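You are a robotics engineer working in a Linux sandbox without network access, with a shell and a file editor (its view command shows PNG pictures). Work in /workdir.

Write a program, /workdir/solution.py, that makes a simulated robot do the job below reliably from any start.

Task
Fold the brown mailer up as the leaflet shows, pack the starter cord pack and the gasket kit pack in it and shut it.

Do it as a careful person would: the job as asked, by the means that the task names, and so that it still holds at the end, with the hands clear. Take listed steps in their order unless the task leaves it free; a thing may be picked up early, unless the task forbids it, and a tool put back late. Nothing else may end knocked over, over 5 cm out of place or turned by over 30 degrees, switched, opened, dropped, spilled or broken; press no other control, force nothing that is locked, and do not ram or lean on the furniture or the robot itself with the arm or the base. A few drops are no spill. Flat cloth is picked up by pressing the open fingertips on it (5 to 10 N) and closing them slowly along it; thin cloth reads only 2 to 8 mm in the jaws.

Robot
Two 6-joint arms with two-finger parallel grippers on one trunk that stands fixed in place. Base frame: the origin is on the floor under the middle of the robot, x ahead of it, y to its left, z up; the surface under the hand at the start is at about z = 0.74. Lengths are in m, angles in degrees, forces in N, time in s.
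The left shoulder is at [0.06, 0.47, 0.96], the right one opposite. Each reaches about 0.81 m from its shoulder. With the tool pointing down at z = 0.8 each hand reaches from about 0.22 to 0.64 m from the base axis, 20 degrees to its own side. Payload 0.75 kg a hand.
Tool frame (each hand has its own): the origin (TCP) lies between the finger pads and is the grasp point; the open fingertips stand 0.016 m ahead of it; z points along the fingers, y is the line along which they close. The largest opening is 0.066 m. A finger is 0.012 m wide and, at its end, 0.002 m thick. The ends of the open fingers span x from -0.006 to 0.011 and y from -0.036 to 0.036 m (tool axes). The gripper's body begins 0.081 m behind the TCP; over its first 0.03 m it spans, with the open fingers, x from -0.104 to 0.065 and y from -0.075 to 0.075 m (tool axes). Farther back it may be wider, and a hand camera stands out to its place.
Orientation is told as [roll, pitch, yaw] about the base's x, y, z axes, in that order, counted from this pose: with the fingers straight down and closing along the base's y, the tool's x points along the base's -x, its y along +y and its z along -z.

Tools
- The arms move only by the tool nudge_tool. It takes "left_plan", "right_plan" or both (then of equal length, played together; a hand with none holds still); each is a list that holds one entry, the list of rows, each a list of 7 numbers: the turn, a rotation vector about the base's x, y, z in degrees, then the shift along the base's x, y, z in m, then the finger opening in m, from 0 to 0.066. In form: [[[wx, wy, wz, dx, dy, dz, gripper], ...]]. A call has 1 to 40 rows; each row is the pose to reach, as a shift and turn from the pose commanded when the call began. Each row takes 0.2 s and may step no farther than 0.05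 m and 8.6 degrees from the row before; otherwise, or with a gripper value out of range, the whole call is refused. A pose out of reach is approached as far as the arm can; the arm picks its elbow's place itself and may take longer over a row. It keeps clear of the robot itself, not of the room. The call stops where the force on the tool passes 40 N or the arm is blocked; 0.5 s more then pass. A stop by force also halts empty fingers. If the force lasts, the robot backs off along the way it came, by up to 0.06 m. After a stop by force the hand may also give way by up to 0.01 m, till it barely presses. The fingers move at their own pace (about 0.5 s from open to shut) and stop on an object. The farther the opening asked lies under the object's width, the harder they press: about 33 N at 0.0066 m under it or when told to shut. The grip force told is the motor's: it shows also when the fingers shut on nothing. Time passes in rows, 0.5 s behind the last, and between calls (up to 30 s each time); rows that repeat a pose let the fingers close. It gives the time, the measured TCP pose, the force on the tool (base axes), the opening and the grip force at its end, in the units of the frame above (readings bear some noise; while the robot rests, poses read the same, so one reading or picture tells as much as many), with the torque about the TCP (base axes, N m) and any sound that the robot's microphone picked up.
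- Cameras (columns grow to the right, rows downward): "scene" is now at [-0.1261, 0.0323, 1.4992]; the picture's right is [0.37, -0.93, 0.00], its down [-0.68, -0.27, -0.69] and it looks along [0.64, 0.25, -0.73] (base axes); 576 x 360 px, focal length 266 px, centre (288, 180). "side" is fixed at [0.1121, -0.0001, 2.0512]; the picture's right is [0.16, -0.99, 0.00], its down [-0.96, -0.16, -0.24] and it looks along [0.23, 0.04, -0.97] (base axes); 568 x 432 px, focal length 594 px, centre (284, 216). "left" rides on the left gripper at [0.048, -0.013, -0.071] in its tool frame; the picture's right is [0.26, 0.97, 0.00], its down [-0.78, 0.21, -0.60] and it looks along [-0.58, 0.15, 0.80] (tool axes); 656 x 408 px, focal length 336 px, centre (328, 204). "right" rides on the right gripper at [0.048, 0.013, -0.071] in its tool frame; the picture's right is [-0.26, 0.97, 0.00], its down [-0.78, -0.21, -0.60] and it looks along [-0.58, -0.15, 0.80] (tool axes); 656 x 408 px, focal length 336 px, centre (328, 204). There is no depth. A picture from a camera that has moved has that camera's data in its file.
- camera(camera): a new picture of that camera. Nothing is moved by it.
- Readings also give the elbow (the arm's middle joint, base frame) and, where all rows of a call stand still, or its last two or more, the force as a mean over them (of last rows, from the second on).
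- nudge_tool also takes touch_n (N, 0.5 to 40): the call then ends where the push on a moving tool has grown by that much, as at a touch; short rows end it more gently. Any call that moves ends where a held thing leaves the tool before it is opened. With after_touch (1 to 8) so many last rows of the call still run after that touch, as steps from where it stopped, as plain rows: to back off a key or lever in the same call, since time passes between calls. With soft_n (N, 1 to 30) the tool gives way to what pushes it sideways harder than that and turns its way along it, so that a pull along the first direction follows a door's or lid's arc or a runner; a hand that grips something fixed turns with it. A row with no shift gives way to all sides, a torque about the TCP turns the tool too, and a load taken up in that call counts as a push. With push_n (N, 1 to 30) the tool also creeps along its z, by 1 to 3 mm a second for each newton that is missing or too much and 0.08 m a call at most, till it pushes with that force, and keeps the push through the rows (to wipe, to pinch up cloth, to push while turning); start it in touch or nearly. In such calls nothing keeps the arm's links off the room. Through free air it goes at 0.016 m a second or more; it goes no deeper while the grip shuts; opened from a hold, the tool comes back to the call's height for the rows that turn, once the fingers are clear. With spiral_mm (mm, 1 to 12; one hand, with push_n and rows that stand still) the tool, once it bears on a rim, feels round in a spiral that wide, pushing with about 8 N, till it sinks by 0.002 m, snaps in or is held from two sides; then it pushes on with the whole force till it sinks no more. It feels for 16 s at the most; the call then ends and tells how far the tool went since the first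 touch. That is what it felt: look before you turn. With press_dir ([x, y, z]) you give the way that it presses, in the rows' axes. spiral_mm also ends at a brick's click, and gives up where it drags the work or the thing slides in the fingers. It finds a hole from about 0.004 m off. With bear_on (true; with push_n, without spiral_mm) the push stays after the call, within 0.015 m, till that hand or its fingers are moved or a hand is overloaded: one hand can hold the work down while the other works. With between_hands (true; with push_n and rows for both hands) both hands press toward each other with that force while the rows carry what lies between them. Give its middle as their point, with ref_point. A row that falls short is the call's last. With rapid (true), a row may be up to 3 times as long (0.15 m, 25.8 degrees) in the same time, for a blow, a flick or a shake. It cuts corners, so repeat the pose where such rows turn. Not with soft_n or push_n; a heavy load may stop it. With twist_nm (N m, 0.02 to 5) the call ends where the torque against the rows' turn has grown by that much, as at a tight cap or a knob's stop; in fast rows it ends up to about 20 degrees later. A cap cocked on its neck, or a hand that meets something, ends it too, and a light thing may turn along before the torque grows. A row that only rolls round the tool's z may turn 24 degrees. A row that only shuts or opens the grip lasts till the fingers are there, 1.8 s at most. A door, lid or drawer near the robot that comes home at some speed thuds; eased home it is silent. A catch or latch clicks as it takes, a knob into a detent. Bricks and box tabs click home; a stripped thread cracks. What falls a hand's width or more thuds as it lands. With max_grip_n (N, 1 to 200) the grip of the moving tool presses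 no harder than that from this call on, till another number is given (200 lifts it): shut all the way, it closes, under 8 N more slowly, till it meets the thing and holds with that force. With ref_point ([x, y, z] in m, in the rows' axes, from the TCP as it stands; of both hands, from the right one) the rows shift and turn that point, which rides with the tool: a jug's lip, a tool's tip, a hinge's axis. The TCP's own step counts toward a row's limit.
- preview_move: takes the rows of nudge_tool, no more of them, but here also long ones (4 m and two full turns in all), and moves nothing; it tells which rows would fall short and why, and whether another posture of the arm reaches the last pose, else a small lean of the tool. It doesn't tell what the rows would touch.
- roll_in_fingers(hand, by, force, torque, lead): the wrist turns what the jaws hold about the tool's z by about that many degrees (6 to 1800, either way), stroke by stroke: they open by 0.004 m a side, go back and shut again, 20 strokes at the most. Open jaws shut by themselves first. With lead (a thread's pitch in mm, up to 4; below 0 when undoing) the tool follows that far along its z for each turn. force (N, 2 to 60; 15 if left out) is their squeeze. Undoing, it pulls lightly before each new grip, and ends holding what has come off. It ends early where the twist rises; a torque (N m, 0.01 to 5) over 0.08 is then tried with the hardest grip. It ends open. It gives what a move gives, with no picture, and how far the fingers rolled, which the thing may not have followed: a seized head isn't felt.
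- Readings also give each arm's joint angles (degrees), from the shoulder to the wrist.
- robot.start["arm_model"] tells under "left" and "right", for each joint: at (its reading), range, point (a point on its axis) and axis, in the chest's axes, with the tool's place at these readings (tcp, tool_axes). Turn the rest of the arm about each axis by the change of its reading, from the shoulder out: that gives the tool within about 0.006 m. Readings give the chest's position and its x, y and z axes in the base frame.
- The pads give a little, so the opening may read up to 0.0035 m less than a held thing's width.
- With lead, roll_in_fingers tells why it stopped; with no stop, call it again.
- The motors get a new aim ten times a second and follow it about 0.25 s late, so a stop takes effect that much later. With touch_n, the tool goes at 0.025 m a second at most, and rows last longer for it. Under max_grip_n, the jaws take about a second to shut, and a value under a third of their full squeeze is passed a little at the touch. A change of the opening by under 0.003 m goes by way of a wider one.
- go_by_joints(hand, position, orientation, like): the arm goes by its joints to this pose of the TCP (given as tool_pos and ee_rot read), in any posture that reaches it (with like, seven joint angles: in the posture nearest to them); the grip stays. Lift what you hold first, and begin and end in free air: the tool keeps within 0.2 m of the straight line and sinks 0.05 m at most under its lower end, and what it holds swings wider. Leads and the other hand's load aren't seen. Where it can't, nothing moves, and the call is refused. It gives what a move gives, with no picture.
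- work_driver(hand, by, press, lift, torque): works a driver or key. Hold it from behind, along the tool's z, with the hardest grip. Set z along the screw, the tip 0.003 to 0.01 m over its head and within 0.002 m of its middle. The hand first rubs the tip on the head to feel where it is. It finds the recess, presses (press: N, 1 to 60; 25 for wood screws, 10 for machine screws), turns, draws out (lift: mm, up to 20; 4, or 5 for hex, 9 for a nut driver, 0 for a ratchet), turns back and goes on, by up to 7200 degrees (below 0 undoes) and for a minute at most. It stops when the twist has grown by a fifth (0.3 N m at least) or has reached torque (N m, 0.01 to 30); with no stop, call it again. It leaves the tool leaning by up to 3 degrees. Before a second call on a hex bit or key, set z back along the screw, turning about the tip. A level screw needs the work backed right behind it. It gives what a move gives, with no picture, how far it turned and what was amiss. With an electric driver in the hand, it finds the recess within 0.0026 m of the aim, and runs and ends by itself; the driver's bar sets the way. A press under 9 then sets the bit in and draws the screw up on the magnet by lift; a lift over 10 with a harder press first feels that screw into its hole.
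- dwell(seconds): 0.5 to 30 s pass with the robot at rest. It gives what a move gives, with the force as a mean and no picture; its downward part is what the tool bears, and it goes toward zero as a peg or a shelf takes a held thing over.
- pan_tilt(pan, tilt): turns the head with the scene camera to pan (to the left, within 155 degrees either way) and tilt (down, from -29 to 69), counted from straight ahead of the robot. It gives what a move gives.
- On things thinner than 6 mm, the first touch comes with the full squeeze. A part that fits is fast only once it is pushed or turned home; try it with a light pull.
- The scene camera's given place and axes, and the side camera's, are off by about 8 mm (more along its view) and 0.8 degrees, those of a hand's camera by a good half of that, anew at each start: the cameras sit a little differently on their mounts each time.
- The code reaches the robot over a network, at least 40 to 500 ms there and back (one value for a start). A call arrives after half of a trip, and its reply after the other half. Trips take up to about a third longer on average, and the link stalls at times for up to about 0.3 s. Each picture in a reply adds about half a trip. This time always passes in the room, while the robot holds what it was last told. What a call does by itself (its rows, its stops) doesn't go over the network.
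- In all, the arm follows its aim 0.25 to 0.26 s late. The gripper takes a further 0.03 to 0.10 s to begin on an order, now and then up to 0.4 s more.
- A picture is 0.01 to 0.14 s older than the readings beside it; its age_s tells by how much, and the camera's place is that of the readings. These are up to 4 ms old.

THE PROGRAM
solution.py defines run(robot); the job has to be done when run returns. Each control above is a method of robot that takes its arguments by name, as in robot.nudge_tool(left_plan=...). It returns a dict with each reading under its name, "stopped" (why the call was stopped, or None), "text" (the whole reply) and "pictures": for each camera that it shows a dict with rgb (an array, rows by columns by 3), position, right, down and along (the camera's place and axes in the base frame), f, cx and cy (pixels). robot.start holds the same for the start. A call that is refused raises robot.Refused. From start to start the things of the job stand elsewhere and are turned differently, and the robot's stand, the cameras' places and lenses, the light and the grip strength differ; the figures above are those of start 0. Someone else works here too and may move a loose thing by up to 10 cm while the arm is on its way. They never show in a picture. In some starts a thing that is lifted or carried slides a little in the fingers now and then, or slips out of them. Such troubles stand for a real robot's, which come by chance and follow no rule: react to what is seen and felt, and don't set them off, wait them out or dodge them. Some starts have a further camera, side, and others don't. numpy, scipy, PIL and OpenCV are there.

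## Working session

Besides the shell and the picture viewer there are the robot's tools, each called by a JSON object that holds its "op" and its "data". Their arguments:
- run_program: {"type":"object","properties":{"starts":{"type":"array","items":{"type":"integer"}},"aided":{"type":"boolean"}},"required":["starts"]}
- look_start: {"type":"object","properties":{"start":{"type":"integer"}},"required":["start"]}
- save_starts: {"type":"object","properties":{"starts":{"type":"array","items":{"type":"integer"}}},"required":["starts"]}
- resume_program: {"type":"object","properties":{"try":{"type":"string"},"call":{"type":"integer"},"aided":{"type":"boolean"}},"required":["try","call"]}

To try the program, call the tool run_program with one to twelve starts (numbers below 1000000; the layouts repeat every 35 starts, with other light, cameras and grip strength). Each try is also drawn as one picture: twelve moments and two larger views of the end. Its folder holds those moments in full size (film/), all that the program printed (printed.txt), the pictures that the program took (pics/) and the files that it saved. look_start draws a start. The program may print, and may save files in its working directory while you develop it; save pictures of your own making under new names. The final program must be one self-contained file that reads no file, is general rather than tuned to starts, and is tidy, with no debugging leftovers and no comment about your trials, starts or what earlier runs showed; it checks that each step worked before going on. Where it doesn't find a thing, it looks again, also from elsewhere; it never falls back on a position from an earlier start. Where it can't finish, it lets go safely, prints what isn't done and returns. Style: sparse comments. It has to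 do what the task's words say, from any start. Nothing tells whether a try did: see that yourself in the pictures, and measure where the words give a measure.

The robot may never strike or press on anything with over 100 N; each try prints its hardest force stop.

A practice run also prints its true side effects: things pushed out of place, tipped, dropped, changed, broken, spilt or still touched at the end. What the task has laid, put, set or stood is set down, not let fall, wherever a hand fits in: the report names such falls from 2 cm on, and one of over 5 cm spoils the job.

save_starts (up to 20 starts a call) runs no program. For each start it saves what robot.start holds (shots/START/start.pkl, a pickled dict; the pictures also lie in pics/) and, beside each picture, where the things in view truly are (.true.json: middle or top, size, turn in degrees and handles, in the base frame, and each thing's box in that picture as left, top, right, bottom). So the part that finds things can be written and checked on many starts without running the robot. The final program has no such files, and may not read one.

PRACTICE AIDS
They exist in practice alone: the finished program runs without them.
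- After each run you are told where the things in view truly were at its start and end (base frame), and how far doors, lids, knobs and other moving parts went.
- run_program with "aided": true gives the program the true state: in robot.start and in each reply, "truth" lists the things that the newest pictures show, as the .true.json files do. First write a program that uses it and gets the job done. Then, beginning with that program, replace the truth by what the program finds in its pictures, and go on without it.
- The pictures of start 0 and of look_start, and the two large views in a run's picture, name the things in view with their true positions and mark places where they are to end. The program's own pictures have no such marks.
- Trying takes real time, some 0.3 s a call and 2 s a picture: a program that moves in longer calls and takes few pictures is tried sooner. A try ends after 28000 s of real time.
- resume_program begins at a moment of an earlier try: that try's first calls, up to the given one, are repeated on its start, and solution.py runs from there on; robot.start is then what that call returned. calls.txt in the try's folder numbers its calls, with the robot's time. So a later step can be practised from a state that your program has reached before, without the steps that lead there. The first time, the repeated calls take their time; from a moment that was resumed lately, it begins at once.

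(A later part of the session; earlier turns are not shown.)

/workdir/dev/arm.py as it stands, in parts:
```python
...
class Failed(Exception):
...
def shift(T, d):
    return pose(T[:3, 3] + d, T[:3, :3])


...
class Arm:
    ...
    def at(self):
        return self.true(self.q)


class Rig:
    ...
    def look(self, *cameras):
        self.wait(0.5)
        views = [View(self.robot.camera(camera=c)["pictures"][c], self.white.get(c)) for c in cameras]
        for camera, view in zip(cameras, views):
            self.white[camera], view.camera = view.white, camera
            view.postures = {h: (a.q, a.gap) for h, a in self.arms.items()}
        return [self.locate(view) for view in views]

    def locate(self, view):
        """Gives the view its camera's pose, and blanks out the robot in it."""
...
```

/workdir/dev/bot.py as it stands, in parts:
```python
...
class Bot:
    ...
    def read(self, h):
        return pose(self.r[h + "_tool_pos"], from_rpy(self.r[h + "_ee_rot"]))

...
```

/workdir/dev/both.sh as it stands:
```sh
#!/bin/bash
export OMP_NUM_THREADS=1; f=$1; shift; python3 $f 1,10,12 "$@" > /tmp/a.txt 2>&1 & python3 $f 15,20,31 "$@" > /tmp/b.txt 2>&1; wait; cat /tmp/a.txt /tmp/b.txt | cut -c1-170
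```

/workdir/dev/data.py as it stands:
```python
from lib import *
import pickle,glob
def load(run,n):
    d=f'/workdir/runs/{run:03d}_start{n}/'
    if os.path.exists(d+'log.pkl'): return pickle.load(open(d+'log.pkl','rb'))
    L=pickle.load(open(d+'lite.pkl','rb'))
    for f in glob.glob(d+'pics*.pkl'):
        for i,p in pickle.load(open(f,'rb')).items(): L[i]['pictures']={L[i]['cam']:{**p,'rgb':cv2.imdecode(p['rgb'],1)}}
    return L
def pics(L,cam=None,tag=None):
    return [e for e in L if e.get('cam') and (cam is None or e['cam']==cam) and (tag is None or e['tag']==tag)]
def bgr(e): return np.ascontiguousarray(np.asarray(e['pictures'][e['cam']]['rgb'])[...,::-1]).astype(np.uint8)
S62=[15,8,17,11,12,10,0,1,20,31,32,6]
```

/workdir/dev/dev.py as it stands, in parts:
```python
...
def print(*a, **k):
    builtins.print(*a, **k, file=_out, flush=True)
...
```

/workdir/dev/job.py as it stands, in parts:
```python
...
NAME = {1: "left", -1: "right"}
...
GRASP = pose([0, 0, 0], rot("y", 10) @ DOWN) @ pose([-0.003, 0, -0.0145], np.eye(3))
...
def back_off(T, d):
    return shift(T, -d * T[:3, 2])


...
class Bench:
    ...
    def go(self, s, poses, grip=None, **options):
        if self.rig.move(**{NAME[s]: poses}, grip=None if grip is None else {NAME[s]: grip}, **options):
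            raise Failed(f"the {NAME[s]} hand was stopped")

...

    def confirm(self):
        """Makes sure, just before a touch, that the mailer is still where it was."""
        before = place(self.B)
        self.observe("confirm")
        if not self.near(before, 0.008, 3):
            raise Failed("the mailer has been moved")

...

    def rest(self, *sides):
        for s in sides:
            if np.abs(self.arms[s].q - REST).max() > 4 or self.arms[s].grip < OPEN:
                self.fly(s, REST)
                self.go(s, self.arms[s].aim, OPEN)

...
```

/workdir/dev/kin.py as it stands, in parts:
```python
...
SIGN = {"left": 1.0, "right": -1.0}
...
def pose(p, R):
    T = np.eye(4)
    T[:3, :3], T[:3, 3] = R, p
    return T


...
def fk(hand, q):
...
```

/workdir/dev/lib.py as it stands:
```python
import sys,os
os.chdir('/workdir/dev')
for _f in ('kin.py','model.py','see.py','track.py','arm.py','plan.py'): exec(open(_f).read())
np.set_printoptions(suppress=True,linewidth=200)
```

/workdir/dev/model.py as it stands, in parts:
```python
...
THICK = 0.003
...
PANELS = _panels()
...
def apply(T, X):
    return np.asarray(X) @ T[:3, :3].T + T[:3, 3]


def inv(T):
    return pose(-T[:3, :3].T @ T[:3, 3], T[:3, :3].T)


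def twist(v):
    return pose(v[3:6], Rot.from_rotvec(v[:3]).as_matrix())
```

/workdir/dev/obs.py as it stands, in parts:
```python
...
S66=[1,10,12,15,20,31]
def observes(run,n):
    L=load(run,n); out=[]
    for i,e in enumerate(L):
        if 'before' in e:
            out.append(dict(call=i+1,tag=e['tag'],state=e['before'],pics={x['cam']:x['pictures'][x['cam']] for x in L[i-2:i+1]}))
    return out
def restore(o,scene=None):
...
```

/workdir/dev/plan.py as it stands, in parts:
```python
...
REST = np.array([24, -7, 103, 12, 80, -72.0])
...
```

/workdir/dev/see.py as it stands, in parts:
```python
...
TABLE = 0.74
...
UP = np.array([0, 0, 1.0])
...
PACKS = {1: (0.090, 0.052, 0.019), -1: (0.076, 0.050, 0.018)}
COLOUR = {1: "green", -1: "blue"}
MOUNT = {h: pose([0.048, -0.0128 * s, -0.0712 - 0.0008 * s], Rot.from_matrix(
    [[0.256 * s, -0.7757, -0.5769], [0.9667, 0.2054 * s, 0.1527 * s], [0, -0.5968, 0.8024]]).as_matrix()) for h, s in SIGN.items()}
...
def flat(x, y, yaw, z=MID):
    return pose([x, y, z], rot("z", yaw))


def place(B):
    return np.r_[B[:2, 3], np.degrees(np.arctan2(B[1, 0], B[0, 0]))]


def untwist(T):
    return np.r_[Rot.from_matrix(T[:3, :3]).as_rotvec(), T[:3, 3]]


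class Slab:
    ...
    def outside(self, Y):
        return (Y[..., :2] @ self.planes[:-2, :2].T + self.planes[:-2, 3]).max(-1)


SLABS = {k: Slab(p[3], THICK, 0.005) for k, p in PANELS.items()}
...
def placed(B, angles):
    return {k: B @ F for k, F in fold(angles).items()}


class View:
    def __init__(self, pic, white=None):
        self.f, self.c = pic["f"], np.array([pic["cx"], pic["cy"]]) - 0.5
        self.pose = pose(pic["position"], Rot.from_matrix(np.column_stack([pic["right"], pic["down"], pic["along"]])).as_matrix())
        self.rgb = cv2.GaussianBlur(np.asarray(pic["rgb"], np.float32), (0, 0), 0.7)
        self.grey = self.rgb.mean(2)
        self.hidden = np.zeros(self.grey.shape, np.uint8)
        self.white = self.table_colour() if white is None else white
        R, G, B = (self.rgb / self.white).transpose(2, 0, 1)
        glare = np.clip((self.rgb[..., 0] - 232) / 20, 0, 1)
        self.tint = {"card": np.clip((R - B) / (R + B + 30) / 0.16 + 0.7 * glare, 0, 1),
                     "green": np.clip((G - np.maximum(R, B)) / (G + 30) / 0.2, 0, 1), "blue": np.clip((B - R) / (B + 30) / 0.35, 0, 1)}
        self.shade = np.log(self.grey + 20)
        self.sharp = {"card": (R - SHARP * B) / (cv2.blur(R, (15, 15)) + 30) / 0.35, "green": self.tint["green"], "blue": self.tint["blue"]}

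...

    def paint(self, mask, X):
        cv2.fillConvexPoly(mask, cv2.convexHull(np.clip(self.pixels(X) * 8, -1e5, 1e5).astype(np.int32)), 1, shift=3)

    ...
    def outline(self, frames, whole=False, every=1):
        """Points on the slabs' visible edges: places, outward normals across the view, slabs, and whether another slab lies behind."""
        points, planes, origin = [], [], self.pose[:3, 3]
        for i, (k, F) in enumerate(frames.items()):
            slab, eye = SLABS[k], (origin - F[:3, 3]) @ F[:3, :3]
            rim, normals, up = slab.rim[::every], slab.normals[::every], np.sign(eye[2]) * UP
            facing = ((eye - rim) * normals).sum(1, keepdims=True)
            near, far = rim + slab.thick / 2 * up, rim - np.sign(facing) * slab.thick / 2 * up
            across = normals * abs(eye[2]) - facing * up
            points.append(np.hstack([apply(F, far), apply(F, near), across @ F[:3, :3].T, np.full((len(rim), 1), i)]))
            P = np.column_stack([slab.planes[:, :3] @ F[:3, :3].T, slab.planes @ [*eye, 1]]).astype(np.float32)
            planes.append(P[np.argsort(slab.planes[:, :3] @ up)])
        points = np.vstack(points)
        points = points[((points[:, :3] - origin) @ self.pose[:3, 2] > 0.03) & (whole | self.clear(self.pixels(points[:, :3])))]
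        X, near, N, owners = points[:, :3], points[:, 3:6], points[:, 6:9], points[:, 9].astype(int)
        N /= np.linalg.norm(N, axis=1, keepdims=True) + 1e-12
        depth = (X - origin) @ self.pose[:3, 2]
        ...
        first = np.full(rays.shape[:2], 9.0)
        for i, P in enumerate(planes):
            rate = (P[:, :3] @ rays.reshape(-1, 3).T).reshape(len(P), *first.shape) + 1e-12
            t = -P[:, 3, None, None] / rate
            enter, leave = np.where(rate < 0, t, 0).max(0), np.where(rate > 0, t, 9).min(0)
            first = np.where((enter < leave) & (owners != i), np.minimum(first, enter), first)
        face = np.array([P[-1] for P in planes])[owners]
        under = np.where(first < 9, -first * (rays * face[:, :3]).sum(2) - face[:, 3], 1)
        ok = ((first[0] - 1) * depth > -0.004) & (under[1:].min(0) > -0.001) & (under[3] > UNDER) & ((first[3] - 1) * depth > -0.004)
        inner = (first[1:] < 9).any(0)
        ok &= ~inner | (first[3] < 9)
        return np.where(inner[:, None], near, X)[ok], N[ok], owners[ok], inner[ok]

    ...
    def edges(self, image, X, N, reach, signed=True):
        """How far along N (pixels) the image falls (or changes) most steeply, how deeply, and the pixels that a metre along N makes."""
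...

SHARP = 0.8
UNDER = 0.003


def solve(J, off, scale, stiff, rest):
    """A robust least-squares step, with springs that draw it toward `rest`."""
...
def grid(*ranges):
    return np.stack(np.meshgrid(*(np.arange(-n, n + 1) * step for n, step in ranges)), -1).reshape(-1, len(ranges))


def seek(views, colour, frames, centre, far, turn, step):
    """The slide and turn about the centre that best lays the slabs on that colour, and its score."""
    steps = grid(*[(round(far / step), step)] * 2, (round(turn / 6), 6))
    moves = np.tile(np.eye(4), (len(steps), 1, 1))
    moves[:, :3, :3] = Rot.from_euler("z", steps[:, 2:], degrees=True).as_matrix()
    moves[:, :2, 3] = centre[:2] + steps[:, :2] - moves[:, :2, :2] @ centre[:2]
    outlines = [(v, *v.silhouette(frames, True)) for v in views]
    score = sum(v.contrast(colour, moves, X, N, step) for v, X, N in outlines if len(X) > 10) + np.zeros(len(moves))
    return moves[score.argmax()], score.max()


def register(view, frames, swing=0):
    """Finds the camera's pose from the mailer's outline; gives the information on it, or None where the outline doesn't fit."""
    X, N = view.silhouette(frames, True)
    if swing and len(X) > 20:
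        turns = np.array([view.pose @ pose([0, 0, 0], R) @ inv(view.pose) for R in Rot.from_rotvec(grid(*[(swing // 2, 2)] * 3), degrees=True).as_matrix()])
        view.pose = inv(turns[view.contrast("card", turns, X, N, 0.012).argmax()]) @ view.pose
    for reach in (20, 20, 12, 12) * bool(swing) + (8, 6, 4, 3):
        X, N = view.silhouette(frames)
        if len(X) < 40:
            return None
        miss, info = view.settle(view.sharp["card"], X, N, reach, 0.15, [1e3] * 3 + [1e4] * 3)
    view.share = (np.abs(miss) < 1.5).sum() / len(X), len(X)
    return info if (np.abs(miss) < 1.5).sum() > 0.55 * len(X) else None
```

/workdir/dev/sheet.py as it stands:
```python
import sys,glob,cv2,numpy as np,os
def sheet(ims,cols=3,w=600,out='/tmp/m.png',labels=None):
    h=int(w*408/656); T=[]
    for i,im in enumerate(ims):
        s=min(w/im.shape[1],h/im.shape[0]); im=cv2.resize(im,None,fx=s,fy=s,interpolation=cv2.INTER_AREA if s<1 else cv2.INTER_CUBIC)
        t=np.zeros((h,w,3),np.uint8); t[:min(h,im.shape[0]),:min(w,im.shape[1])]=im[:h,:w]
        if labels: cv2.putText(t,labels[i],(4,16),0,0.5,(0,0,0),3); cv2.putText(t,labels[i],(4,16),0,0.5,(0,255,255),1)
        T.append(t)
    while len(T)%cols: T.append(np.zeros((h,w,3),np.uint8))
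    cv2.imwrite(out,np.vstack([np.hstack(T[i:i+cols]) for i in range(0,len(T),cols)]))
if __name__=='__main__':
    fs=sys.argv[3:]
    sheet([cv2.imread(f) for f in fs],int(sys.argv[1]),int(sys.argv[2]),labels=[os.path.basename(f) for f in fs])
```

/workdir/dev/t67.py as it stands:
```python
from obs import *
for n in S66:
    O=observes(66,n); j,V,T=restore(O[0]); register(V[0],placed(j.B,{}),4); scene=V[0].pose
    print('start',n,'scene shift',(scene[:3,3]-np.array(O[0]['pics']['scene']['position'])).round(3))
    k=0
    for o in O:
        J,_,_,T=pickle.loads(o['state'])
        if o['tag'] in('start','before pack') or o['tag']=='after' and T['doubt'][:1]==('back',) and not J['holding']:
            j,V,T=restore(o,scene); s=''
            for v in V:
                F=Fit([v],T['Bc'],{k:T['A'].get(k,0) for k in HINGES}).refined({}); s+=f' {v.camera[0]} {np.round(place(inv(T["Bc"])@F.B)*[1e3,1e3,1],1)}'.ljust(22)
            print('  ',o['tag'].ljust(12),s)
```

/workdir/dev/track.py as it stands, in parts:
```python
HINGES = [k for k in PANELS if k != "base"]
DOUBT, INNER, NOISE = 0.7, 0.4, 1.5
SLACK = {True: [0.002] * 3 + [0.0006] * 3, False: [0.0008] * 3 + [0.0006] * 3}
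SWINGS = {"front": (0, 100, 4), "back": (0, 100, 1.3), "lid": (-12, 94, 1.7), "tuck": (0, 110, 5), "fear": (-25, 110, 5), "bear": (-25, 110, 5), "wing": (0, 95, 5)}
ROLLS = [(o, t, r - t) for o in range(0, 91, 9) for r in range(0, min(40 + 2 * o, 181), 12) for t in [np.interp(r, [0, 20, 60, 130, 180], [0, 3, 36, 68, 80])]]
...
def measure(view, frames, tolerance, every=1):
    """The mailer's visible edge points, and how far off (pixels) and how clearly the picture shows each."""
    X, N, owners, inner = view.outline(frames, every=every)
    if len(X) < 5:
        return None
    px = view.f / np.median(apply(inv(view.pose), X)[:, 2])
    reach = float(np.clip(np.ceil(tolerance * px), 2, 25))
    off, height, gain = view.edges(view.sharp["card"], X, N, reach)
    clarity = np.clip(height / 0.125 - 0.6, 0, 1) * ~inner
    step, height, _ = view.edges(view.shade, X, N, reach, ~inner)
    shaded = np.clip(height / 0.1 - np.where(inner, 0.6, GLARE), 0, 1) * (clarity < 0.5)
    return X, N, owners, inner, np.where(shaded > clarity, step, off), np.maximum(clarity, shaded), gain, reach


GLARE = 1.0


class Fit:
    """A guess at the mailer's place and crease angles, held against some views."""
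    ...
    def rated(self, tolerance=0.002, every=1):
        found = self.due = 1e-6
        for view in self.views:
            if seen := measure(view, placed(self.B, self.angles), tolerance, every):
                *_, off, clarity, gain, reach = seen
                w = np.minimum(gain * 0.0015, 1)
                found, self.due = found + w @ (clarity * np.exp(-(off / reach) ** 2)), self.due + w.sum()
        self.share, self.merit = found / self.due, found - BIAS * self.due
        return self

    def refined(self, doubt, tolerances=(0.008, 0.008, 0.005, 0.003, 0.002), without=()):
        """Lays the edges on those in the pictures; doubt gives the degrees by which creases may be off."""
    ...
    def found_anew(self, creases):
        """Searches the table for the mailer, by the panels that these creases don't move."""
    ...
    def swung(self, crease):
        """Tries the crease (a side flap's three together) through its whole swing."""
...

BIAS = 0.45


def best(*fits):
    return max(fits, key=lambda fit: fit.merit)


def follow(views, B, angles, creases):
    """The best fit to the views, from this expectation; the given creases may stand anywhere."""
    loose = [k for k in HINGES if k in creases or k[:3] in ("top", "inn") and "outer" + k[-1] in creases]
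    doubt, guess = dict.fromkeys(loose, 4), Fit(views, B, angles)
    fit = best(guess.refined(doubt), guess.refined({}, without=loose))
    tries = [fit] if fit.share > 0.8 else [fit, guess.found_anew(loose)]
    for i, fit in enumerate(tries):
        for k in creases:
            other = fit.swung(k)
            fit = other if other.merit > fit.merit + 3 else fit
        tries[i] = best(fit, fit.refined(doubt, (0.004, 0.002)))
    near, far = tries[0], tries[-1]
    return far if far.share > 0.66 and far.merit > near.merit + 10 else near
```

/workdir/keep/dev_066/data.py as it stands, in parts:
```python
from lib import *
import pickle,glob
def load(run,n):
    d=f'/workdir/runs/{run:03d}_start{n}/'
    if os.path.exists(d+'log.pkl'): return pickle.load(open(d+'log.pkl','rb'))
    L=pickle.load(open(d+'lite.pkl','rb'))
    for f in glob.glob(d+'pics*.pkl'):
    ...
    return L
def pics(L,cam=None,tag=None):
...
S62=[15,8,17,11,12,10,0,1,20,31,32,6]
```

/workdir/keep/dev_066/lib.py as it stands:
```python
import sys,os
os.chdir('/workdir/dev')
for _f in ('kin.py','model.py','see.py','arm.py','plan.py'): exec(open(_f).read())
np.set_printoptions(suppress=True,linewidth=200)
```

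```bash
cd /workdir/dev; cat > t68.py <<'EOF'
from obs import *
R={}; names=list(PANELS)
for a in sys.argv[2:]: exec(a)
for n in S66:
    O=observes(66,n); j,V,T=restore(O[0]); register(V[0],placed(j.B,{}),4); scene=V[0].pose
    for o in O:
        J,_,_,T=pickle.loads(o['state'])
        if eval(sys.argv[1]):
            j,V,T=restore(o,scene); DOUBT=.1; A={k:T['A'].get(k,0) for k in HINGES}
            F=Fit(V,T['Bc'],A).refined({}); fr=placed(F.B,F.angles)
            for v in V:
                if v.camera=='scene': continue
                X,N,ow,inner,off,cl,gain,reach=measure(v,fr,.004)
                for x,nn,w,i,d,c in zip(X,N,ow,inner,off/gain*1000,cl):
                    if c>.7:
                        k=names[w]; y=apply(inv(fr[k]),x); sl=SLABS[k]; e=sl.normals[np.linalg.norm(sl.rim-y,axis=1).argmin()]; s=SIGN[v.camera]
                        k=k.rstrip('LR')+('' if k[-1] not in 'LR' else '-near' if (k[-1]=='L')==(s>0) else '-far')
                        R.setdefault((k,int(round(e[0])),int(round(e[1]*s)),'inner' if i else 'sil'),[]).append(d)
for k,v in sorted(R.items()):
    if len(v)>60: print(k,len(v),np.percentile(v,[25,50,75]).round(1))
EOF
OMP_NUM_THREADS=1 python3 t68.py "o['tag']=='before pack'"; echo; OMP_NUM_THREADS=1 python3 t68.py "o['tag']=='after' and not T['doubt'] and T['A']['front']<5"
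```

```text
('back', 0, 1, 'sil') 79 [-1.2 -0.7 -0.5]
('fear-near', 0, -1, 'sil') 111 [-0.4  0.2  1.2]
('front', -1, 0, 'sil') 786 [-0.6  0.   0.6]
('front', 0, 1, 'sil') 245 [-1.1 -0.2  0.2]
('inner-near', 0, -1, 'inner') 411 [0.2 1.1 1.8]
('outer-near', -1, 0, 'sil') 104 [0.8 1.2 1.5]
('outer-near', 0, -1, 'sil') 541 [-1.4 -1.1 -0.7]
('outer-near', 0, 1, 'inner') 381 [-1.8 -0.1  0.6]
('outer-near', 1, 0, 'sil') 177 [-0.5  0.   0.6]
('top-far', 0, -1, 'inner') 504 [-0.6  0.8  1.9]
('top-far', 0, 1, 'sil') 451 [-1.4 -0.8 -0. ]
('top-near', 0, -1, 'inner') 428 [-5.1  0.5  2. ]
('top-near', 0, 1, 'inner') 382 [-1.4 -0.6 -0. ]
('tuck', 0, -1, 'sil') 158 [-0.6 -0.1  0.1]
('tuck', 0, 1, 'sil') 167 [-1.5 -0.5  0.1]
('tuck', 1, 0, 'sil') 576 [-0.3  0.1  0.5]
('wing-far', -1, -1, 'sil') 216 [-1.4 -0.7 -0.2]
('wing-far', 0, -1, 'sil') 160 [-0.8 -0.1  0.1]
('wing-far', 1, 0, 'sil') 208 [0.  0.8 1.5]
('wing-near', -1, 1, 'sil') 204 [-1.5 -1.1 -0.6]
('wing-near', 0, 1, 'sil') 113 [-1.6 -1.  -0.5]
('wing-near', 1, 0, 'sil') 239 [-0.8 -0.4  0.1]

('bear-far', 0, -1, 'sil') 222 [-0.5 -0.1  0.2]
('bear-far', 1, 0, 'sil') 278 [-0.1  0.1  0.6]
('bear-near', 0, 1, 'sil') 203 [-0.1  0.1  0.6]
('bear-near', 1, 0, 'sil') 253 [-0.1  0.1  0.5]
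('fear-far', -1, 0, 'sil') 199 [-0.7 -0.2 -0. ]
('fear-far', 0, -1, 'sil') 172 [-0.8 -0.1  0.1]
('fear-near', -1, 0, 'sil') 156 [-0.2 -0.   0.1]
('fear-near', 0, 1, 'sil') 168 [-0.2  0.1  0.5]
('front', -1, 0, 'sil') 615 [-0.7 -0.1 -0. ]
('inner-far', -1, 0, 'sil') 327 [-0.7 -0.2 -0. ]
('inner-far', 0, -1, 'sil') 601 [-0.3  0.1  0.8]
('inner-far', 1, 0, 'sil') 357 [-0.1  0.1  0.7]
('inner-near', -1, 0, 'sil') 271 [-0.4 -0.   0.1]
('inner-near', 0, 1, 'sil') 413 [0.1 0.7 2. ]
('inner-near', 1, 0, 'sil') 274 [-0.5 -0.   0.1]
('lid', 0, -1, 'sil') 65 [-0.6 -0.   0.9]
('outer-far', -1, 0, 'sil') 76 [-0.8 -0.2 -0.1]
('outer-far', 1, 0, 'sil') 64 [-0.1  0.1  0.6]
('outer-near', 1, 0, 'sil') 73 [-0.1 -0.   0.2]
('tuck', 0, -1, 'sil') 186 [-0.7 -0.1  0. ]
('tuck', 0, 1, 'sil') 186 [-0.7 -0.2  0.2]
('tuck', 1, 0, 'sil') 698 [-0.2  0.   0.3]
('wing-far', -1, -1, 'sil') 285 [-1.  -0.7 -0.1]
('wing-far', 0, -1, 'sil') 171 [-0.2  0.   0.2]
('wing-far', 1, 0, 'sil') 267 [0.  0.4 0.8]
('wing-near', -1, 1, 'sil') 284 [-1.  -0.6  0.1]
('wing-near', 0, 1, 'sil') 170 [-0.   0.3  0.7]
('wing-near', 1, 0, 'sil') 282 [0.4 0.7 0.9]
```

```bash
cd /workdir/dev; cp track.py track_a.py; python3 - <<'EOF'
s=open('track.py').read()
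s=s.replace('''    step, height, _ = view.edges(view.shade''','''    rise, height, _ = view.edges(-view.grey ** 2, X, N, reach)
    off = np.where((height > 2500) & (np.abs(rise - off) < 2), rise, off)
    step, height, _ = view.edges(view.shade''')
open('track.py','w').write(s)
EOF
OMP_NUM_THREADS=1 python3 t67.py | grep -v start;  OMP_NUM_THREADS=1 python3 t68.py "o['tag']=='before pack'"
```

```text
   after         s [-1.2 -0.  -0.4]    l [ 0.   1.9 -0.5]    r [-0.8 -1.4 -0.6]   
   before pack   s [ 0.7 -1.1 -0.4]    l [-0.8 -0.3 -0.5]    r [-0.1 -1.6 -0.4]   
   before pack   s [ 1.  -0.6  0.1]    l [0.1 0.  0. ]       r [-0.1 -1.3  0.1]   
   after         s [-1.9  1.1  0. ]    l [-1.2  1.5  0.1]    r [-0.8 -0.3 -0. ]   
   before pack   s [-0.9  0.6 -0.7]    l [-1.4  0.3 -0.7]    r [-1.   1.2 -0.7]   
   before pack   s [ 0.6  0.9 -0.5]    l [-0.3  1.  -0.5]    r [-0.5  1.9 -0.5]   
   after         s [-1.6  0.2 -0.4]    l [-0.3  0.9 -0.2]    r [-1.1 -0.8 -0.4]   
   before pack   s [-2.1 -0.2 -0.2]    l [-1.3  0.1 -0.1]    r [-2.  -1.7 -0.3]   
   before pack   s [-0.8  0.4 -0.4]    l [-0.8  0.4 -0.2]    r [-1.5 -0.  -0.2]   
   after         s [-0.5  2.   0.1]    l [0.1 3.3 0.2]       r [-1.8 -0.2  0.1]   
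   before pack   s [1.2 1.7 0.5]       l [-0.4  1.1  0.3]    r [-1.5 -0.1  0.3]   
   before pack   s [ 1.4  1.4 -0.3]    l [ 0.1 -0.2 -0.3]    r [-1.9 -0.3 -0.2]   
   after         s [-0.8  1.  -0.3]    l [ 0.2  0.9 -0.4]    r [-1.4 -0.6 -0.7]   
   before pack   s [-1.3  0.8  0.1]    l [-0.9  0.5 -0. ]    r [-1.7 -0.1 -0.4]   
   before pack   s [-0.7  0.7  0.1]    l [-0.2  0.5 -0. ]    r [-1.6 -0.2 -0.2]   
   after         s [-0.8  0.8  0.4]    l [-0.7  1.9  0.5]    r [0.1 1.  0.3]      
   before pack   s [0.5 0.5 0.2]       l [-0.   1.3 -0. ]    r [ 0.1  0.4 -0. ]   
   before pack   s [0.4 0.9 0.3]       l [-0.3  0.7  0.2]    r [-0.2  0.6  0.1]   
('back', 0, 1, 'sil') 83 [-1.  -0.6 -0.4]
('fear-near', 0, -1, 'sil') 100 [-0.9 -0.4  0.7]
('front', -1, 0, 'sil') 776 [-0.6 -0.   0.6]
('front', 0, 1, 'sil') 241 [-1.3 -0.7 -0. ]
('inner-near', 0, -1, 'inner') 406 [0.4 1.  1.7]
('outer-near', -1, 0, 'sil') 107 [0.2 0.6 0.8]
('outer-near', 0, -1, 'sil') 547 [-0.8 -0.1  0.7]
('outer-near', 0, 1, 'inner') 412 [-1.3 -0.1  0.6]
('outer-near', 1, 0, 'sil') 177 [-0.4 -0.1  0.2]
('top-far', 0, -1, 'inner') 504 [-0.5  0.8  1.9]
('top-far', 0, 1, 'sil') 447 [-2.4 -1.5 -0.6]
('top-near', 0, -1, 'inner') 428 [-5.   0.7  2. ]
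('top-near', 0, 1, 'inner') 381 [-1.3 -0.8 -0.2]
('tuck', 0, -1, 'sil') 158 [-0.2 -0.   0.2]
('tuck', 0, 1, 'sil') 167 [-1.  -0.1  0.3]
('tuck', 1, 0, 'sil') 576 [-0.5 -0.   0.2]
('wing-far', -1, -1, 'sil') 216 [-0.7 -0.3  0.1]
('wing-far', 0, -1, 'sil') 160 [-0.3 -0.   0.3]
('wing-far', 1, 0, 'sil') 205 [-0.5  0.8  1.5]
('wing-near', -1, 1, 'sil') 206 [-0.2  0.4  0.6]
('wing-near', 0, 1, 'sil') 113 [-1.5 -0.5  0.3]
('wing-near', 1, 0, 'sil') 240 [-0.6 -0.   0.4]
```

```bash
cd /workdir/dev; python3 - <<'EOF'
s=open('track.py').read()
s=s.replace("np.abs(rise - off) < 2), rise, off)","np.abs(rise - off) < 2), (off + rise) / 2, off)")
s+='''

def fit_pack(views, s, P, others, spread):
    """Lays a pack's outline on its colour; gives its pose, the share of the outline that shows, and that outline's length in points."""
    start = P
    for tolerance in (0.008, 0.008, 0.004, 0.002, 0.002):
        rows, W, due = [np.zeros((0, 9))], inv(P), 1e-6
        for view in views:
            X, N, owners, _ = view.outline({s: P, **others})
            X, N = X[owners == 0], N[owners == 0]
            reach = view.reach(tolerance, P[:3, 3])
            off, height, gain = view.edges(view.sharp[s], X, N, reach)
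            g, w = N @ W[:3, :3].T * gain[:, None], np.minimum(gain * 0.001, 1)
            clarity = w * np.clip(height / 0.12 - 0.6, 0, 1)
            J = np.column_stack([np.cross(apply(W, X), g), g, off, np.full(len(X), 0.3 * reach)]) * NOISE / reach
            rows.append(np.column_stack([J * np.sqrt(clarity)[:, None], clarity * np.exp(-(off / reach) ** 2)]))
            due += w.sum()
        A = np.vstack(rows)
        P = P @ twist(solve(A[:, :6], A[:, 6], A[:, 7] + 1e-9, np.array(spread) ** -2.0, untwist(W @ start)))
    return P, A[:, 8].sum() / due, due


LYING = (1e-4, 1e-4, 0.3, 0.02, 0.02, 1e-5)
HELD = (0.01, 0.15, 0.02, 0.01, 0.0005, 0.01)


def find_pack(views, s, guess, others, far):
    """The pack's pose near the guess, or None."""
    P, share, due = fit_pack(views, s, guess, others, LYING)
    if share < 0.7 or due < 15:
        P = guess
        for far, turn, step in ((far, 90, 0.012), (0.015, 20, 0.004)):
            P = seek(views, s, {s: P}, P[:3, 3], far, turn, step)[0] @ P
        P, share, due = max((P, share, due), fit_pack(views, s, P, others, LYING), key=lambda fit: (fit[1] - BIAS) * fit[2])
    return P, share, due
'''
s=s.replace('''    px = view.f / np.median(apply(inv(view.pose), X)[:, 2])
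    reach = float(np.clip(np.ceil(tolerance * px), 2, 25))
''','''    reach = view.reach(tolerance, np.median(X, 0))
''')
s=s.replace('''        P = guess
        for far, turn, step in ((far, 90, 0.012), (0.015, 20, 0.004)):
            P = seek(views, s, {s: P}, P[:3, 3], far, turn, step)[0] @ P
        P, share, due = max((P, share, due), fit_pack(views, s, P, others, LYING),''','''        for far, turn, step in ((far, 90, 0.012), (0.015, 20, 0.004)):
            guess = seek(views, s, {s: guess}, guess[:3, 3], far, turn, step)[0] @ guess
        P, share, due = max((P, share, due), fit_pack(views, s, guess, others, LYING),''')
open('track.py','w').write(s)
s=open('see.py').read()
s=s.replace("            near, far = rim + slab.thick / 2 * up, rim - np.sign(facing) * slab.thick / 2 * up\n","            far = rim - np.sign(facing) * slab.thick / 2 * up\n            near = far if k in PACKS else rim + THICK / 2 * up\n")
s=s.replace('''"green": np.clip((G''','''1: np.clip((G''').replace('''"blue": np.clip((B''','''-1: np.clip((B''')
s=s.replace('''"green": self.tint["green"], "blue": self.tint["blue"]}''','''
                      1: (G - R) / (cv2.blur(G, (9, 9)) + 30) / 0.3, -1: (B - R) / (cv2.blur(B, (9, 9)) + 30) / 0.4}''').replace("0.35, \n","0.35,\n")
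s=s.replace('COLOUR = {1: "green", -1: "blue"}\n','')
s=s.replace('''    def paint(self''','''    def reach(self, length, X):
        """The pixels that this length makes at X."""
        return float(np.clip(np.ceil(length * self.f / np.linalg.norm(X - self.pose[:3, 3])), 2, 25))

    def paint(self''')
s=s.replace('''    steps = grid(*[(round(far / step), step)] * 2, (round(turn / 6), 6))
''','''    swing = 6 if colour == "card" else 1500 * step
    steps = grid(*[(round(far / step), step)] * 2, (round(turn / swing), swing))
''')
open('see.py','w').write(s)
EOF
cat > t69.py <<'EOF'
from obs import *
import time
for n in map(int,sys.argv[1].split(',')):
    O=observes(66,n); j,V,T=restore(O[0]); register(V[0],placed(j.B,{}),4); scene=V[0].pose
    for o in O:
        tag=o['tag']
        if not(tag in('start','before pack') or tag[:4] in('over','carr') and tag!='over lid' or tag=='after' and not pickle.loads(o['state'])[3]['doubt']): continue
        j,V,T=restore(o,scene); fr=placed(T['Bc'],T['A']); s_=''; t=time.time()
        for s in (1,-1):
            if tag[-2:] in(' 1','-1') and int(tag[-2:])!=s: continue
            Pt=T['C']@T['packs'][s]
            if j.carried==s: P,sh,due=fit_pack(V,s,j.arms[s].at@inv(GRASP),fr,HELD); s_+=' inhand %s'%np.round(untwist(GRASP@inv(j.arms[s].at)@P)*np.r_[[57.3]*3,[1e3]*3],1)
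            else: P,sh,due=find_pack(V,s,j.packs.get(s,flat(.42,.3*s,0,TABLE+PACKS[s][2]/2)),fr,.28 if tag=='start' else .13)
            e=place(inv(Pt)@P)*[1e3,1e3,1]; e[2]=(e[2]+90)%180-90
            s_+=f'  {s:2d} {np.round(e,1)} {sh:.2f} {due:.0f}'.ljust(36)
        print(n,o['call'],tag.ljust(12),s_,'%.1f'%(time.time()-t))
EOF
./both.sh t69.py
```

```text
1 69 start           1 [ 1.7  8.1 -4.8] 0.71 67         -1 [1.7 5.4 4.5] 0.84 60           3.0
1 74 over pack 1     1 [0.8 0.  0.1] 0.86 137          0.1
1 87 after           1 [-1.8 -1.1 -0.6] 0.90 66         -1 [2.  5.3 4.1] 0.84 61           0.2
1 92 over pack -1   -1 [ 0.5 -2.3 -0.2] 0.86 137       0.1
1 105 after           1 [-1.5 -1.1 -0.1] 0.90 66         -1 [ 2.1 -2.8 -0.3] 0.92 57        0.3
1 123 after           1 [-1.8 -1.8 -0.5] 0.89 66         -1 [ 2.5 -3.   0.7] 0.89 58        0.2
1 213 after           1 [-2.1 -0.9  0.2] 0.90 66         -1 [ 3.6 -0.8  1.5] 0.94 32        0.2
1 429 before pack     1 [-1.9 -0.6 -0.3] 0.90 66         -1 [ 1.1 -0.2  0.9] 0.85 29        0.3
1 434 over pack 1     1 [ 0.5  1.  -0.1] 0.92 139       0.1
1 442 carried 1     inhand [ 0.1  0.  -0.1  1.8  0.1 -3.1]   1 [-0.9 -0.6 -0.1] 0.95 110       0.1
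1 451 after           1 [-0.4  0.4 -0.2] 0.95 87         -1 [ 1.4 -0.2 -1. ] 0.86 26        0.2
1 455 before pack     1 [ 0.  -0.   0.1] 0.98 79         -1 [ 2.  -0.3 -1. ] 0.89 26        0.3
1 460 over pack -1   -1 [-2.1 -0.  -0.4] 0.91 108       0.1
1 468 carried -1    inhand [-0.1 -0.8 -0.  -1.2  0.  -3. ]  -1 [-0.4 -0.4 -0.1] 0.93 108       0.1
1 477 after           1 [ 0.1  0.1 -0.2] 0.97 75         -1 [ 0.4  2.4 -0. ] 0.97 78        0.2
10 71 start           1 [-2.7 -6.9 -2.4] 0.79 74         -1 [-3.1 -0.4 -0.6] 0.94 120       2.6
10 76 over pack -1   -1 [-3.5  0.5 -0.6] 0.92 132       0.1
10 89 after           1 [-2.7 -5.7 -0.4] 0.81 74         -1 [1.6 1.7 0.1] 0.87 80           0.3
10 107 after           1 [-2.1 -5.5  1.8] 0.82 74         -1 [1.1 2.  1.2] 0.86 73           0.3
10 125 after           1 [-1.9 -7.4 -0.8] 0.81 74         -1 [1.  1.9 1.7] 0.86 73           0.3
10 215 after           1 [-1.4 -7.   0.2] 0.81 74         -1 [0.2 2.5 4. ] 0.87 45           0.3
10 448 before pack     1 [-2.2 -7.  -0.8] 0.82 74         -1 [1.9 2.7 2.9] 0.81 43           0.3
10 453 over pack 1     1 [-1.2 -0.3 -0.1] 0.86 143       0.1
10 461 carried 1     inhand [ 0.1 -0.3 -0.2  4.  -0.1 -0.9]   1 [-0.4 -0.5 -0.3] 0.93 111       0.1
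10 470 after           1 [-0.1  0.9 -0.4] 0.98 98         -1 [1.8 2.3 2.5] 0.81 40           0.3
10 474 before pack     1 [-0.5  0.9 -0.5] 0.98 97         -1 [3.1 2.2 2.1] 0.79 41           0.3
10 479 over pack -1   -1 [ 3.9 -0.3 -0.4] 0.87 96        0.1
10 487 carried -1    inhand [-0.1 -0.   0.1 -2.7  0.2 -2.6]  -1 [-0.8  0.4 -0.2] 0.96 94        0.1
10 496 after           1 [-0.1  0.7 -0.3] 0.95 97         -1 [-1.   0.3 -0.9] 0.95 65        0.3
12 67 start           1 [ 1.8 -2.2 -1.7] 0.76 63         -1 [-2.4  1.7  0.2] 0.91 142       2.6
12 72 over pack -1   -1 [-2.5  1.1 -0.2] 0.95 142       0.1
12 85 after           1 [ 1.6 -2.3 -1.3] 0.76 63         -1 [ 3.1  1.2 -0.8] 0.87 102       0.2
12 103 after           1 [ 2.8 -3.2 -2.4] 0.76 63         -1 [ 2.6  1.1 -0.7] 0.86 102       0.3
12 193 after           1 [ 1.6 -3.1 -1. ] 0.77 63         -1 [ 3.   1.4 -0.8] 0.91 76        0.4
12 411 before pack     1 [ 1.3 -2.6 -1.7] 0.76 63         -1 [ 3.4  1.5 -0.8] 0.87 71        0.4
12 416 over pack 1     1 [-1.2 -0.2 -0.4] 0.87 145       0.2
12 424 carried 1     inhand [ 0.1 -0.3 -0.1  2.8  0.1 -0.9]   1 [-0.4 -1.5  0.1] 0.92 120       0.1
12 433 after           1 [-2.   1.4  0.2] 0.95 87         -1 [ 3.5  1.3 -0.8] 0.87 67        0.4
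12 437 before pack     1 [-1.5  1.1 -0.5] 0.97 87         -1 [ 3.6  1.3 -0.8] 0.87 67        0.3
12 442 over pack -1   -1 [ 3.1  0.7 -0.6] 0.89 106       0.1
12 450 carried -1    inhand [ 0.1 -0.1 -0.1 -3.1 -0.1 -3.4]  -1 [-1.7  0.3 -0.2] 0.97 108       0.1
12 459 after           1 [-0.4  0.3  0. ] 0.96 87         -1 [-1.2 -0.7 -0.2] 0.97 60        0.3
15 67 start           1 [-1.5  0.3 -0.7] 0.85 70         -1 [ 1.2 -0.1  0. ] 0.84 138       3.0
15 72 over pack -1   -1 [1.1 0.3 0.5] 0.90 146          0.1
15 85 after           1 [-0.7  0.1 -0.5] 0.84 70         -1 [ 0.5 -0.5  0.1] 0.73 98        0.3
15 103 after           1 [ 0.8  0.3 -0.6] 0.88 70         -1 [ 0.6 -0.   0.1] 0.71 98        0.3
15 219 after           1 [-0.6  0.2 -0.8] 0.86 70         -1 [ 3.3 -0.5  0.1] 0.82 78        0.3
15 423 before pack     1 [-1.7  0.3 -0.5] 0.88 70         -1 [ 2.9 -0.2 -0. ] 0.88 71        0.3
15 428 over pack 1     1 [-3.6  0.2 -0.6] 0.73 63        0.5
15 433 over pack 1     1 [ 1.5 -0.1  0.5] 0.90 133       0.1
15 441 carried 1     inhand [ 0.2  0.7  0.6  1.8  0.2 -2.7]   1 [-1.4 -0.4 -0.2] 0.94 109       0.1
15 450 after           1 [-0.8  1.   0.8] 0.93 78         -1 [ 3.1 -0.6  0.1] 0.85 72        0.3
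15 454 before pack     1 [-1.   0.4  0.4] 0.96 73         -1 [ 2.9 -0.6  0.2] 0.87 72        0.3
15 459 over pack -1   -1 [ 1.6 -1.6  0.2] 0.88 114       0.1
15 467 carried -1    inhand [-0.1  0.   0.2 -2.4  0.1 -5.5]  -1 [-0.1  1.3 -0.1] 0.94 110       0.1
15 476 after           1 [ 0.2 -0.  -0.2] 0.92 77         -1 [-0.5 -0.1  0.9] 0.93 62        0.3
20 68 start           1 [-1.2  3.3 -1.8] 0.72 65         -1 [ 2.6  0.7 -0.8] 0.87 158       2.2
20 73 over pack -1   -1 [ 1.8 -0.5 -0.6] 0.87 139       0.1
20 86 after           1 [-1.2  3.9 -1.5] 0.72 65         -1 [ 0.5 -1.7  0.2] 0.89 67        0.2
20 104 after           1 [-2.6  4.8 -1.4] 0.74 65         -1 [ 0.7 -1.8  0.3] 0.93 65        0.3
20 122 after           1 [-1.3  4.5 -1.3] 0.74 65         -1 [ 0.8 -2.   0. ] 0.91 66        0.3
20 212 after           1 [-1.6  5.3  1.1] 0.75 50         -1 [ 0.8 -0.8  1.8] 0.78 37        0.3
20 428 before pack     1 [-1.8  5.5 -1.8] 0.75 47         -1 [-0.1 -0.6 -0.1] 0.84 33        0.3
20 433 over pack 1     1 [-0.   0.1  0. ] 0.80 122       0.1
20 441 carried 1     inhand [ 0.2  0.4  0.4  1.8  0.1 -4.3]   1 [ 1.2  0.6 -0.5] 0.94 115       0.1
20 450 after           1 [ 1.  -0.2  0.5] 0.91 99         -1 [ 5.1 -0.8  0.4] 0.90 26        0.3
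20 454 before pack     1 [0.8 0.1 0.3] 0.94 99            -1 [ 5.4 -0.7  0.3] 0.89 26        0.3
20 459 over pack -1   -1 [-3.6  0.4 -0.7] 0.88 96        0.1
20 467 carried -1    inhand [-0.  -0.8 -0.1 -0.3  0.2 -0.5]  -1 [0.9 0.  0.6] 0.94 98           0.1
20 476 after           1 [1.  0.8 0. ] 0.95 99            -1 [ 0.8  1.1 -0.4] 0.94 83        0.3
31 71 start           1 [-1.3 -0.3  1.2] 0.67 75         -1 [ 1.6 -2.5  5.2] 0.93 69        3.4
31 76 over pack 1     1 [-2.3 -2.7  1. ] 0.78 139       0.1
31 89 after           1 [ 1.5 -2.7 -0.9] 0.81 72         -1 [ 1.2 -0.9  3.2] 0.94 69        0.3
31 94 over pack -1   -1 [0.5 0.9 0.2] 0.91 123          0.1
31 107 after           1 [ 1.7 -2.2 -0.7] 0.82 72         -1 [-3.   1.2  1. ] 0.72 60        0.3
31 125 after           1 [ 1.4 -1.7 -0.5] 0.85 72         -1 [-3.8  1.6  0.5] 0.72 59        0.2
31 251 after           1 [ 1.9 -1.9 -0.6] 0.84 72         -1 [-4.2  1.3  3.2] 0.92 32        0.3
31 470 before pack     1 [ 1.7 -2.2 -0.5] 0.83 72         -1 [-3.3  1.2 -1.2] 0.87 27        0.3
31 475 over pack 1     1 [3.5 1.2 0.7] 0.89 140          0.1
31 483 carried 1     inhand [ 0.1 -0.9  0.2 -2.  -0.1 -2. ]   1 [-0.3  0.5  0.4] 0.93 105       0.1
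31 492 after           1 [-0.1  2.  -0.4] 0.98 71         -1 [-7.3  1.5 -0.1] 0.92 22        0.2
31 496 before pack     1 [-0.3  1.9 -0.2] 0.98 70         -1 [-7.5  1.5  0.1] 0.92 22        0.3
31 501 over pack -1   -1 [ 0.2 -2.   0.1] 0.87 92        0.1
31 509 carried -1    inhand [-0.1  0.3  0.2  1.3  0.  -3.5]  -1 [-0.2  1.3 -0.2] 0.92 98        0.1
31 518 after           1 [0.4 1.3 0.1] 0.95 70            -1 [-0.1  1.3  0.3] 0.96 81        0.3
```

```bash
cd /workdir/dev; cp job.py job_v5.py; cp main.py main_v2.py; cp dev.py dev_v1.py; python3 - <<'EOF'
import re
s=open('track.py').read()
s=s.replace('''        found = self.due = 1e-6
        for view in self.views:
            if seen := measure(view, placed(self.B, self.angles), tolerance, every):
                *_, off, clarity, gain, reach = seen
                w = np.minimum(gain * 0.0015, 1)
                found, self.due = found + w @ (clarity * np.exp(-(off / reach) ** 2)), self.due + w.sum()
        self.share, self.merit = found / self.due, found - BIAS * self.due
        return self
''','''        found, due = np.zeros((2, len(PANELS)))
        for view in self.views:
            if seen := measure(view, placed(self.B, self.angles), tolerance, every):
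                _, _, owners, _, off, clarity, gain, reach = seen
                w = np.minimum(gain * 0.0015, 1)
                found += np.bincount(owners, w * clarity * np.exp(-(off / reach) ** 2), len(PANELS))
                due += np.bincount(owners, w, len(PANELS))
        self.share, self.merit = found.sum() / (due.sum() + 10), (found - BIAS * due).sum()
        misfits = [k.replace("inner", "outer") for k, f, d in zip(PANELS, found, due) if f < 0.5 * d - 3]
        self.suspects = [k for k in dict.fromkeys(misfits) if k.rstrip("LR") in (*SWINGS, "outer")]
        return self
''')
a=s.index('def follow('); b=s.index('def fit_pack(')
s=s[:a]+'''def follow(views, B, angles, creases=(), thorough=False):
    """The best fit to the views, from this expectation; the given creases, and if thorough all that misfit, may stand anywhere."""
    loose = [k for k in HINGES if k in creases or k[:3] in ("top", "inn") and "outer" + k[-1] in creases]
    doubt, guess = dict.fromkeys(loose, 4), Fit(views, B, angles)

    def polished(fit):
        for k in [*creases, *(fit.suspects if thorough else ())]:
            other = fit.swung(k)
            fit = other if other.merit > fit.merit + (3 if k in creases else 6) else fit
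        return best(fit, fit.refined(doubt, (0.004, 0.002)))

    near = polished(best(guess.refined(doubt), guess.refined({}, without=loose)))
    if near.share > 0.76:
        return near
    far = polished(guess.found_anew(loose))
    return far if far.share > 0.64 and far.merit > near.merit + 10 else near


'''+s[b:]
a=s.index('def find_pack(')
s=s[:a]+'''def find_pack(views, s, guess, others, far):
    """The pose of a pack that lies flat within this distance of the guess, or None."""

    def fit(P):
        inside = SLABS["base"].outside(apply(inv(others["base"]), P[:3, 3])) < 0
        return fit_pack(views, s, flat(*place(P), TABLE + PACKS[s][2] / 2 + THICK * inside), others, LYING)

    P, share, due = fit(guess)
    if share < 0.7 or due < 15:
        for far, turn, step in ((far, 90, 0.012), (0.015, 20, 0.004)):
            guess = seek(views, s, {s: guess}, guess[:3, 3], far, turn, step)[0] @ guess
        P, share, due = max((P, share, due), fit(guess), key=lambda found: (found[1] - BIAS) * found[2])
    return P if (share - 0.55) * due > 4 else None
'''
s=s.replace("GLARE = 1.0\n\n\n","").replace("np.where(inner, 0.6, GLARE)","np.where(inner, 0.6, 1)").replace("BIAS = 0.45\n\n\n","")
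s=s.replace("DOUBT, INNER, NOISE = 0.7, 0.4, 1.5","DOUBT, INNER, NOISE, BIAS = 0.7, 0.4, 1.5, 0.45")
s=s.replace("LYING = (1e-4, 1e-4, 0.3, 0.02, 0.02, 1e-5)\nHELD = (0.01, 0.15, 0.02, 0.01, 0.0005, 0.01)\n\n\n","")
s=s.replace("SWINGS = {","LYING = (1e-4, 1e-4, 0.3, 0.02, 0.02, 1e-5)\nHELD = (0.01, 0.15, 0.02, 0.01, 0.0005, 0.01)\nSWINGS = {",1)
open('track.py','w').write(s)

s=open('see.py').read()
s=s.replace("SHARP = 0.8\nUNDER = 0.003\n\n\n","").replace("SHARP * B","0.8 * B").replace("> UNDER)","> 0.003)").replace("    view.share = (np.abs(miss) < 1.5).sum() / len(X), len(X)\n","")
open('see.py','w').write(s)

s=open('job.py').read()
s=re.sub(r'self\.(observe|review)\(f?"[^"]*"(, )?',r'self.\1(',s)
a=s.index('    def confirm('); b=s.index('    def rest(')
s=s[:a]+'''    def observe(self, *creases, thorough=False):
        """Measures the mailer anew; the given creases may have gone anywhere."""
        scene, *views = self.rig.look("scene", *(h for s, h in NAME.items() if s not in self.holding))
        fit = follow(views + [scene] * (self.rig.scene is not None), self.B, self.angles, creases, thorough)
        if fit.share < 0.6:
            raise Failed("the mailer doesn't look as expected")
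        self.B, self.angles, self.views = fit.B, fit.angles, fit.views
        if self.rig.scene is None and register(scene, placed(self.B, self.angles), 4) is not None:
            self.rig.scene = scene.pose
            self.views.append(self.rig.locate(scene))

    def spot(self, s):
        """Measures a pack anew in the newest views; tells whether it was seen."""
        guess = self.packs.get(s, flat(0.42, 0.3 * s, 0, TABLE + 0.01))
        for P, far in ((guess, 0.13), (flat(0.42, 0.27 * s, 0, TABLE + 0.01), 0.32))[s not in self.packs:1 + (s not in self.packs or s == self.lost)]:
            if (P := find_pack(self.views, s, P, placed(self.B, self.angles), far)) is not None:
                self.packs[s] = P
                return True
        return False

    def confirm(self):
        """Makes sure, just before a touch, that the mailer is still where it was."""
        before = place(self.B)
        self.observe()
        if not self.near(before, 0.008, 3):
            raise Failed("the mailer has been moved")

    def review(self, *creases, thorough=False):
        """Looks at the mailer with the free hands out of the way, then if need be with both, then from elsewhere."""
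        for again, posture in enumerate((REST, REST, *LOOKOUTS)):
            for s in NAME:
                if again or s not in self.holding:
                    self.rest(s, posture=posture)
            try:
                return self.observe(*creases, thorough=thorough or again > 0)
            except Failed:
                continue
        raise Failed("the mailer can't be made out")

    def let_go(self, s):
        if s in self.holding:
            T = self.holding.pop(s)
            self.go(s, [shift(T, 0.006 * UP), back_off(T, 0.09)], step=0.02)

'''+s[b:]
open('job.py','w').write(s)
EOF
grep -n "observe\|review" job.py
```

```text
89:    def observe(self, *creases, thorough=False):
112:        self.observe()
116:    def review(self, *creases, thorough=False):
123:                return self.observe(*creases, thorough=thorough or again > 0)
263:                self.observe()
267:                self.observe(ear)
310:            self.observe()
390:            self.observe(FLAP[s][2])
398:            self.review(FLAP[s][0])
406:        self.review(FLAP[s][0])
452:            self.observe()
487:            self.observe()
556:        self.observe("lid", "tuck")
559:        self.observe()
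563:        self.observe()
565:        self.observe()
```

```bash
cd /workdir/dev; grep -hE "click|squeezed" ../runs/066_start*/out.txt | awk '{print $2, $NF}' | sort | uniq -c | sort -rn | head; python3 - <<'EOF'
from lib import *
for d in ([0]*6,[-18,0,0,0,0,0],[-18,0,0,15,0,0],[4,-16,14,0,0,0],[0,-14,4,0,12,0]):
    T=fk('left',REST+d)[0]; C=T@MOUNT['left']; t=(TABLE-C[2,3])/C[2,2]
    print(d,T[:3,3].round(3),C[:3,3].round(3),(C[:3,3]+t*C[:3,2]).round(3))
EOF
sed -n 1,400p ../runs/066_start31/out.txt | grep -B6 -A4 "blocked" | cut -c1-170
```

```text
     11 pushed clickclick
      2 squeezed topR=69
      2 squeezed topR=68
      2 squeezed topL=70
      2 squeezed topL=69
      1 squeezed topR=70
      1 squeezed topR=67
      1 squeezed topL=72
      1 squeezed topL=68
      1 squeezed clickclick
[0, 0, 0, 0, 0, 0] [0.35  0.296 1.038] [0.342 0.359 1.098] [ 0.394 -0.047  0.74 ]
[-18, 0, 0, 0, 0, 0] [0.39  0.394 1.038] [0.362 0.452 1.098] [0.538 0.081 0.74 ]
[-18, 0, 0, 15, 0, 0] [0.386 0.346 1.056] [0.359 0.416 1.099] [ 0.608 -0.207  0.74 ]
[4, -16, 14, 0, 0, 0] [0.269 0.312 1.044] [0.264 0.377 1.103] [ 0.299 -0.052  0.74 ]
[0, -14, 4, 0, 12, 0] [0.276 0.329 1.087] [0.272 0.391 1.148] [ 0.299 -0.061  0.74 ]
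#130 OBS confirm (328,20,36) 
#136 OBS held (328,20,36) 
#139 pushed r tip (-83,-140,-1) push (-0,7,-2) F18 g66 box(0,2,-0)  
#140 lifted r tip (-83,-117,41) push (0,4,-6) F7 g66 box(0,4,-0) fearR=54 
#145 OBS ear lifted (326,23,36) fearR=24
#148 gripped r tip (-88,-106,22) push (1,1,-1) F14 g2 box(1,1,-0) fearR=49 front=2 
#152 STOP stopped in row 23 (right hand): the arm was blocked; the commanded pose is now the measured one
Trying again: the right hand was stopped
#162 OBS after (329,37,41) fearR=31 front=18
#167 OBS confirm (329,37,41) 
#169 gripped r tip (-84,-110,24) push (0,-0,-0) F4 g2 box(-2,1,1)  
#170 STOP stopped in row 20 (right hand): the arm was blocked; the commanded pose is now the measured one
Trying again: the right hand was stopped
#180 OBS after (340,45,42) front=21
#185 OBS confirm (340,45,42) 
#187 gripped r tip (-82,-111,24) push (-1,-0,1) F8 g2 box(-1,1,-0)  
```

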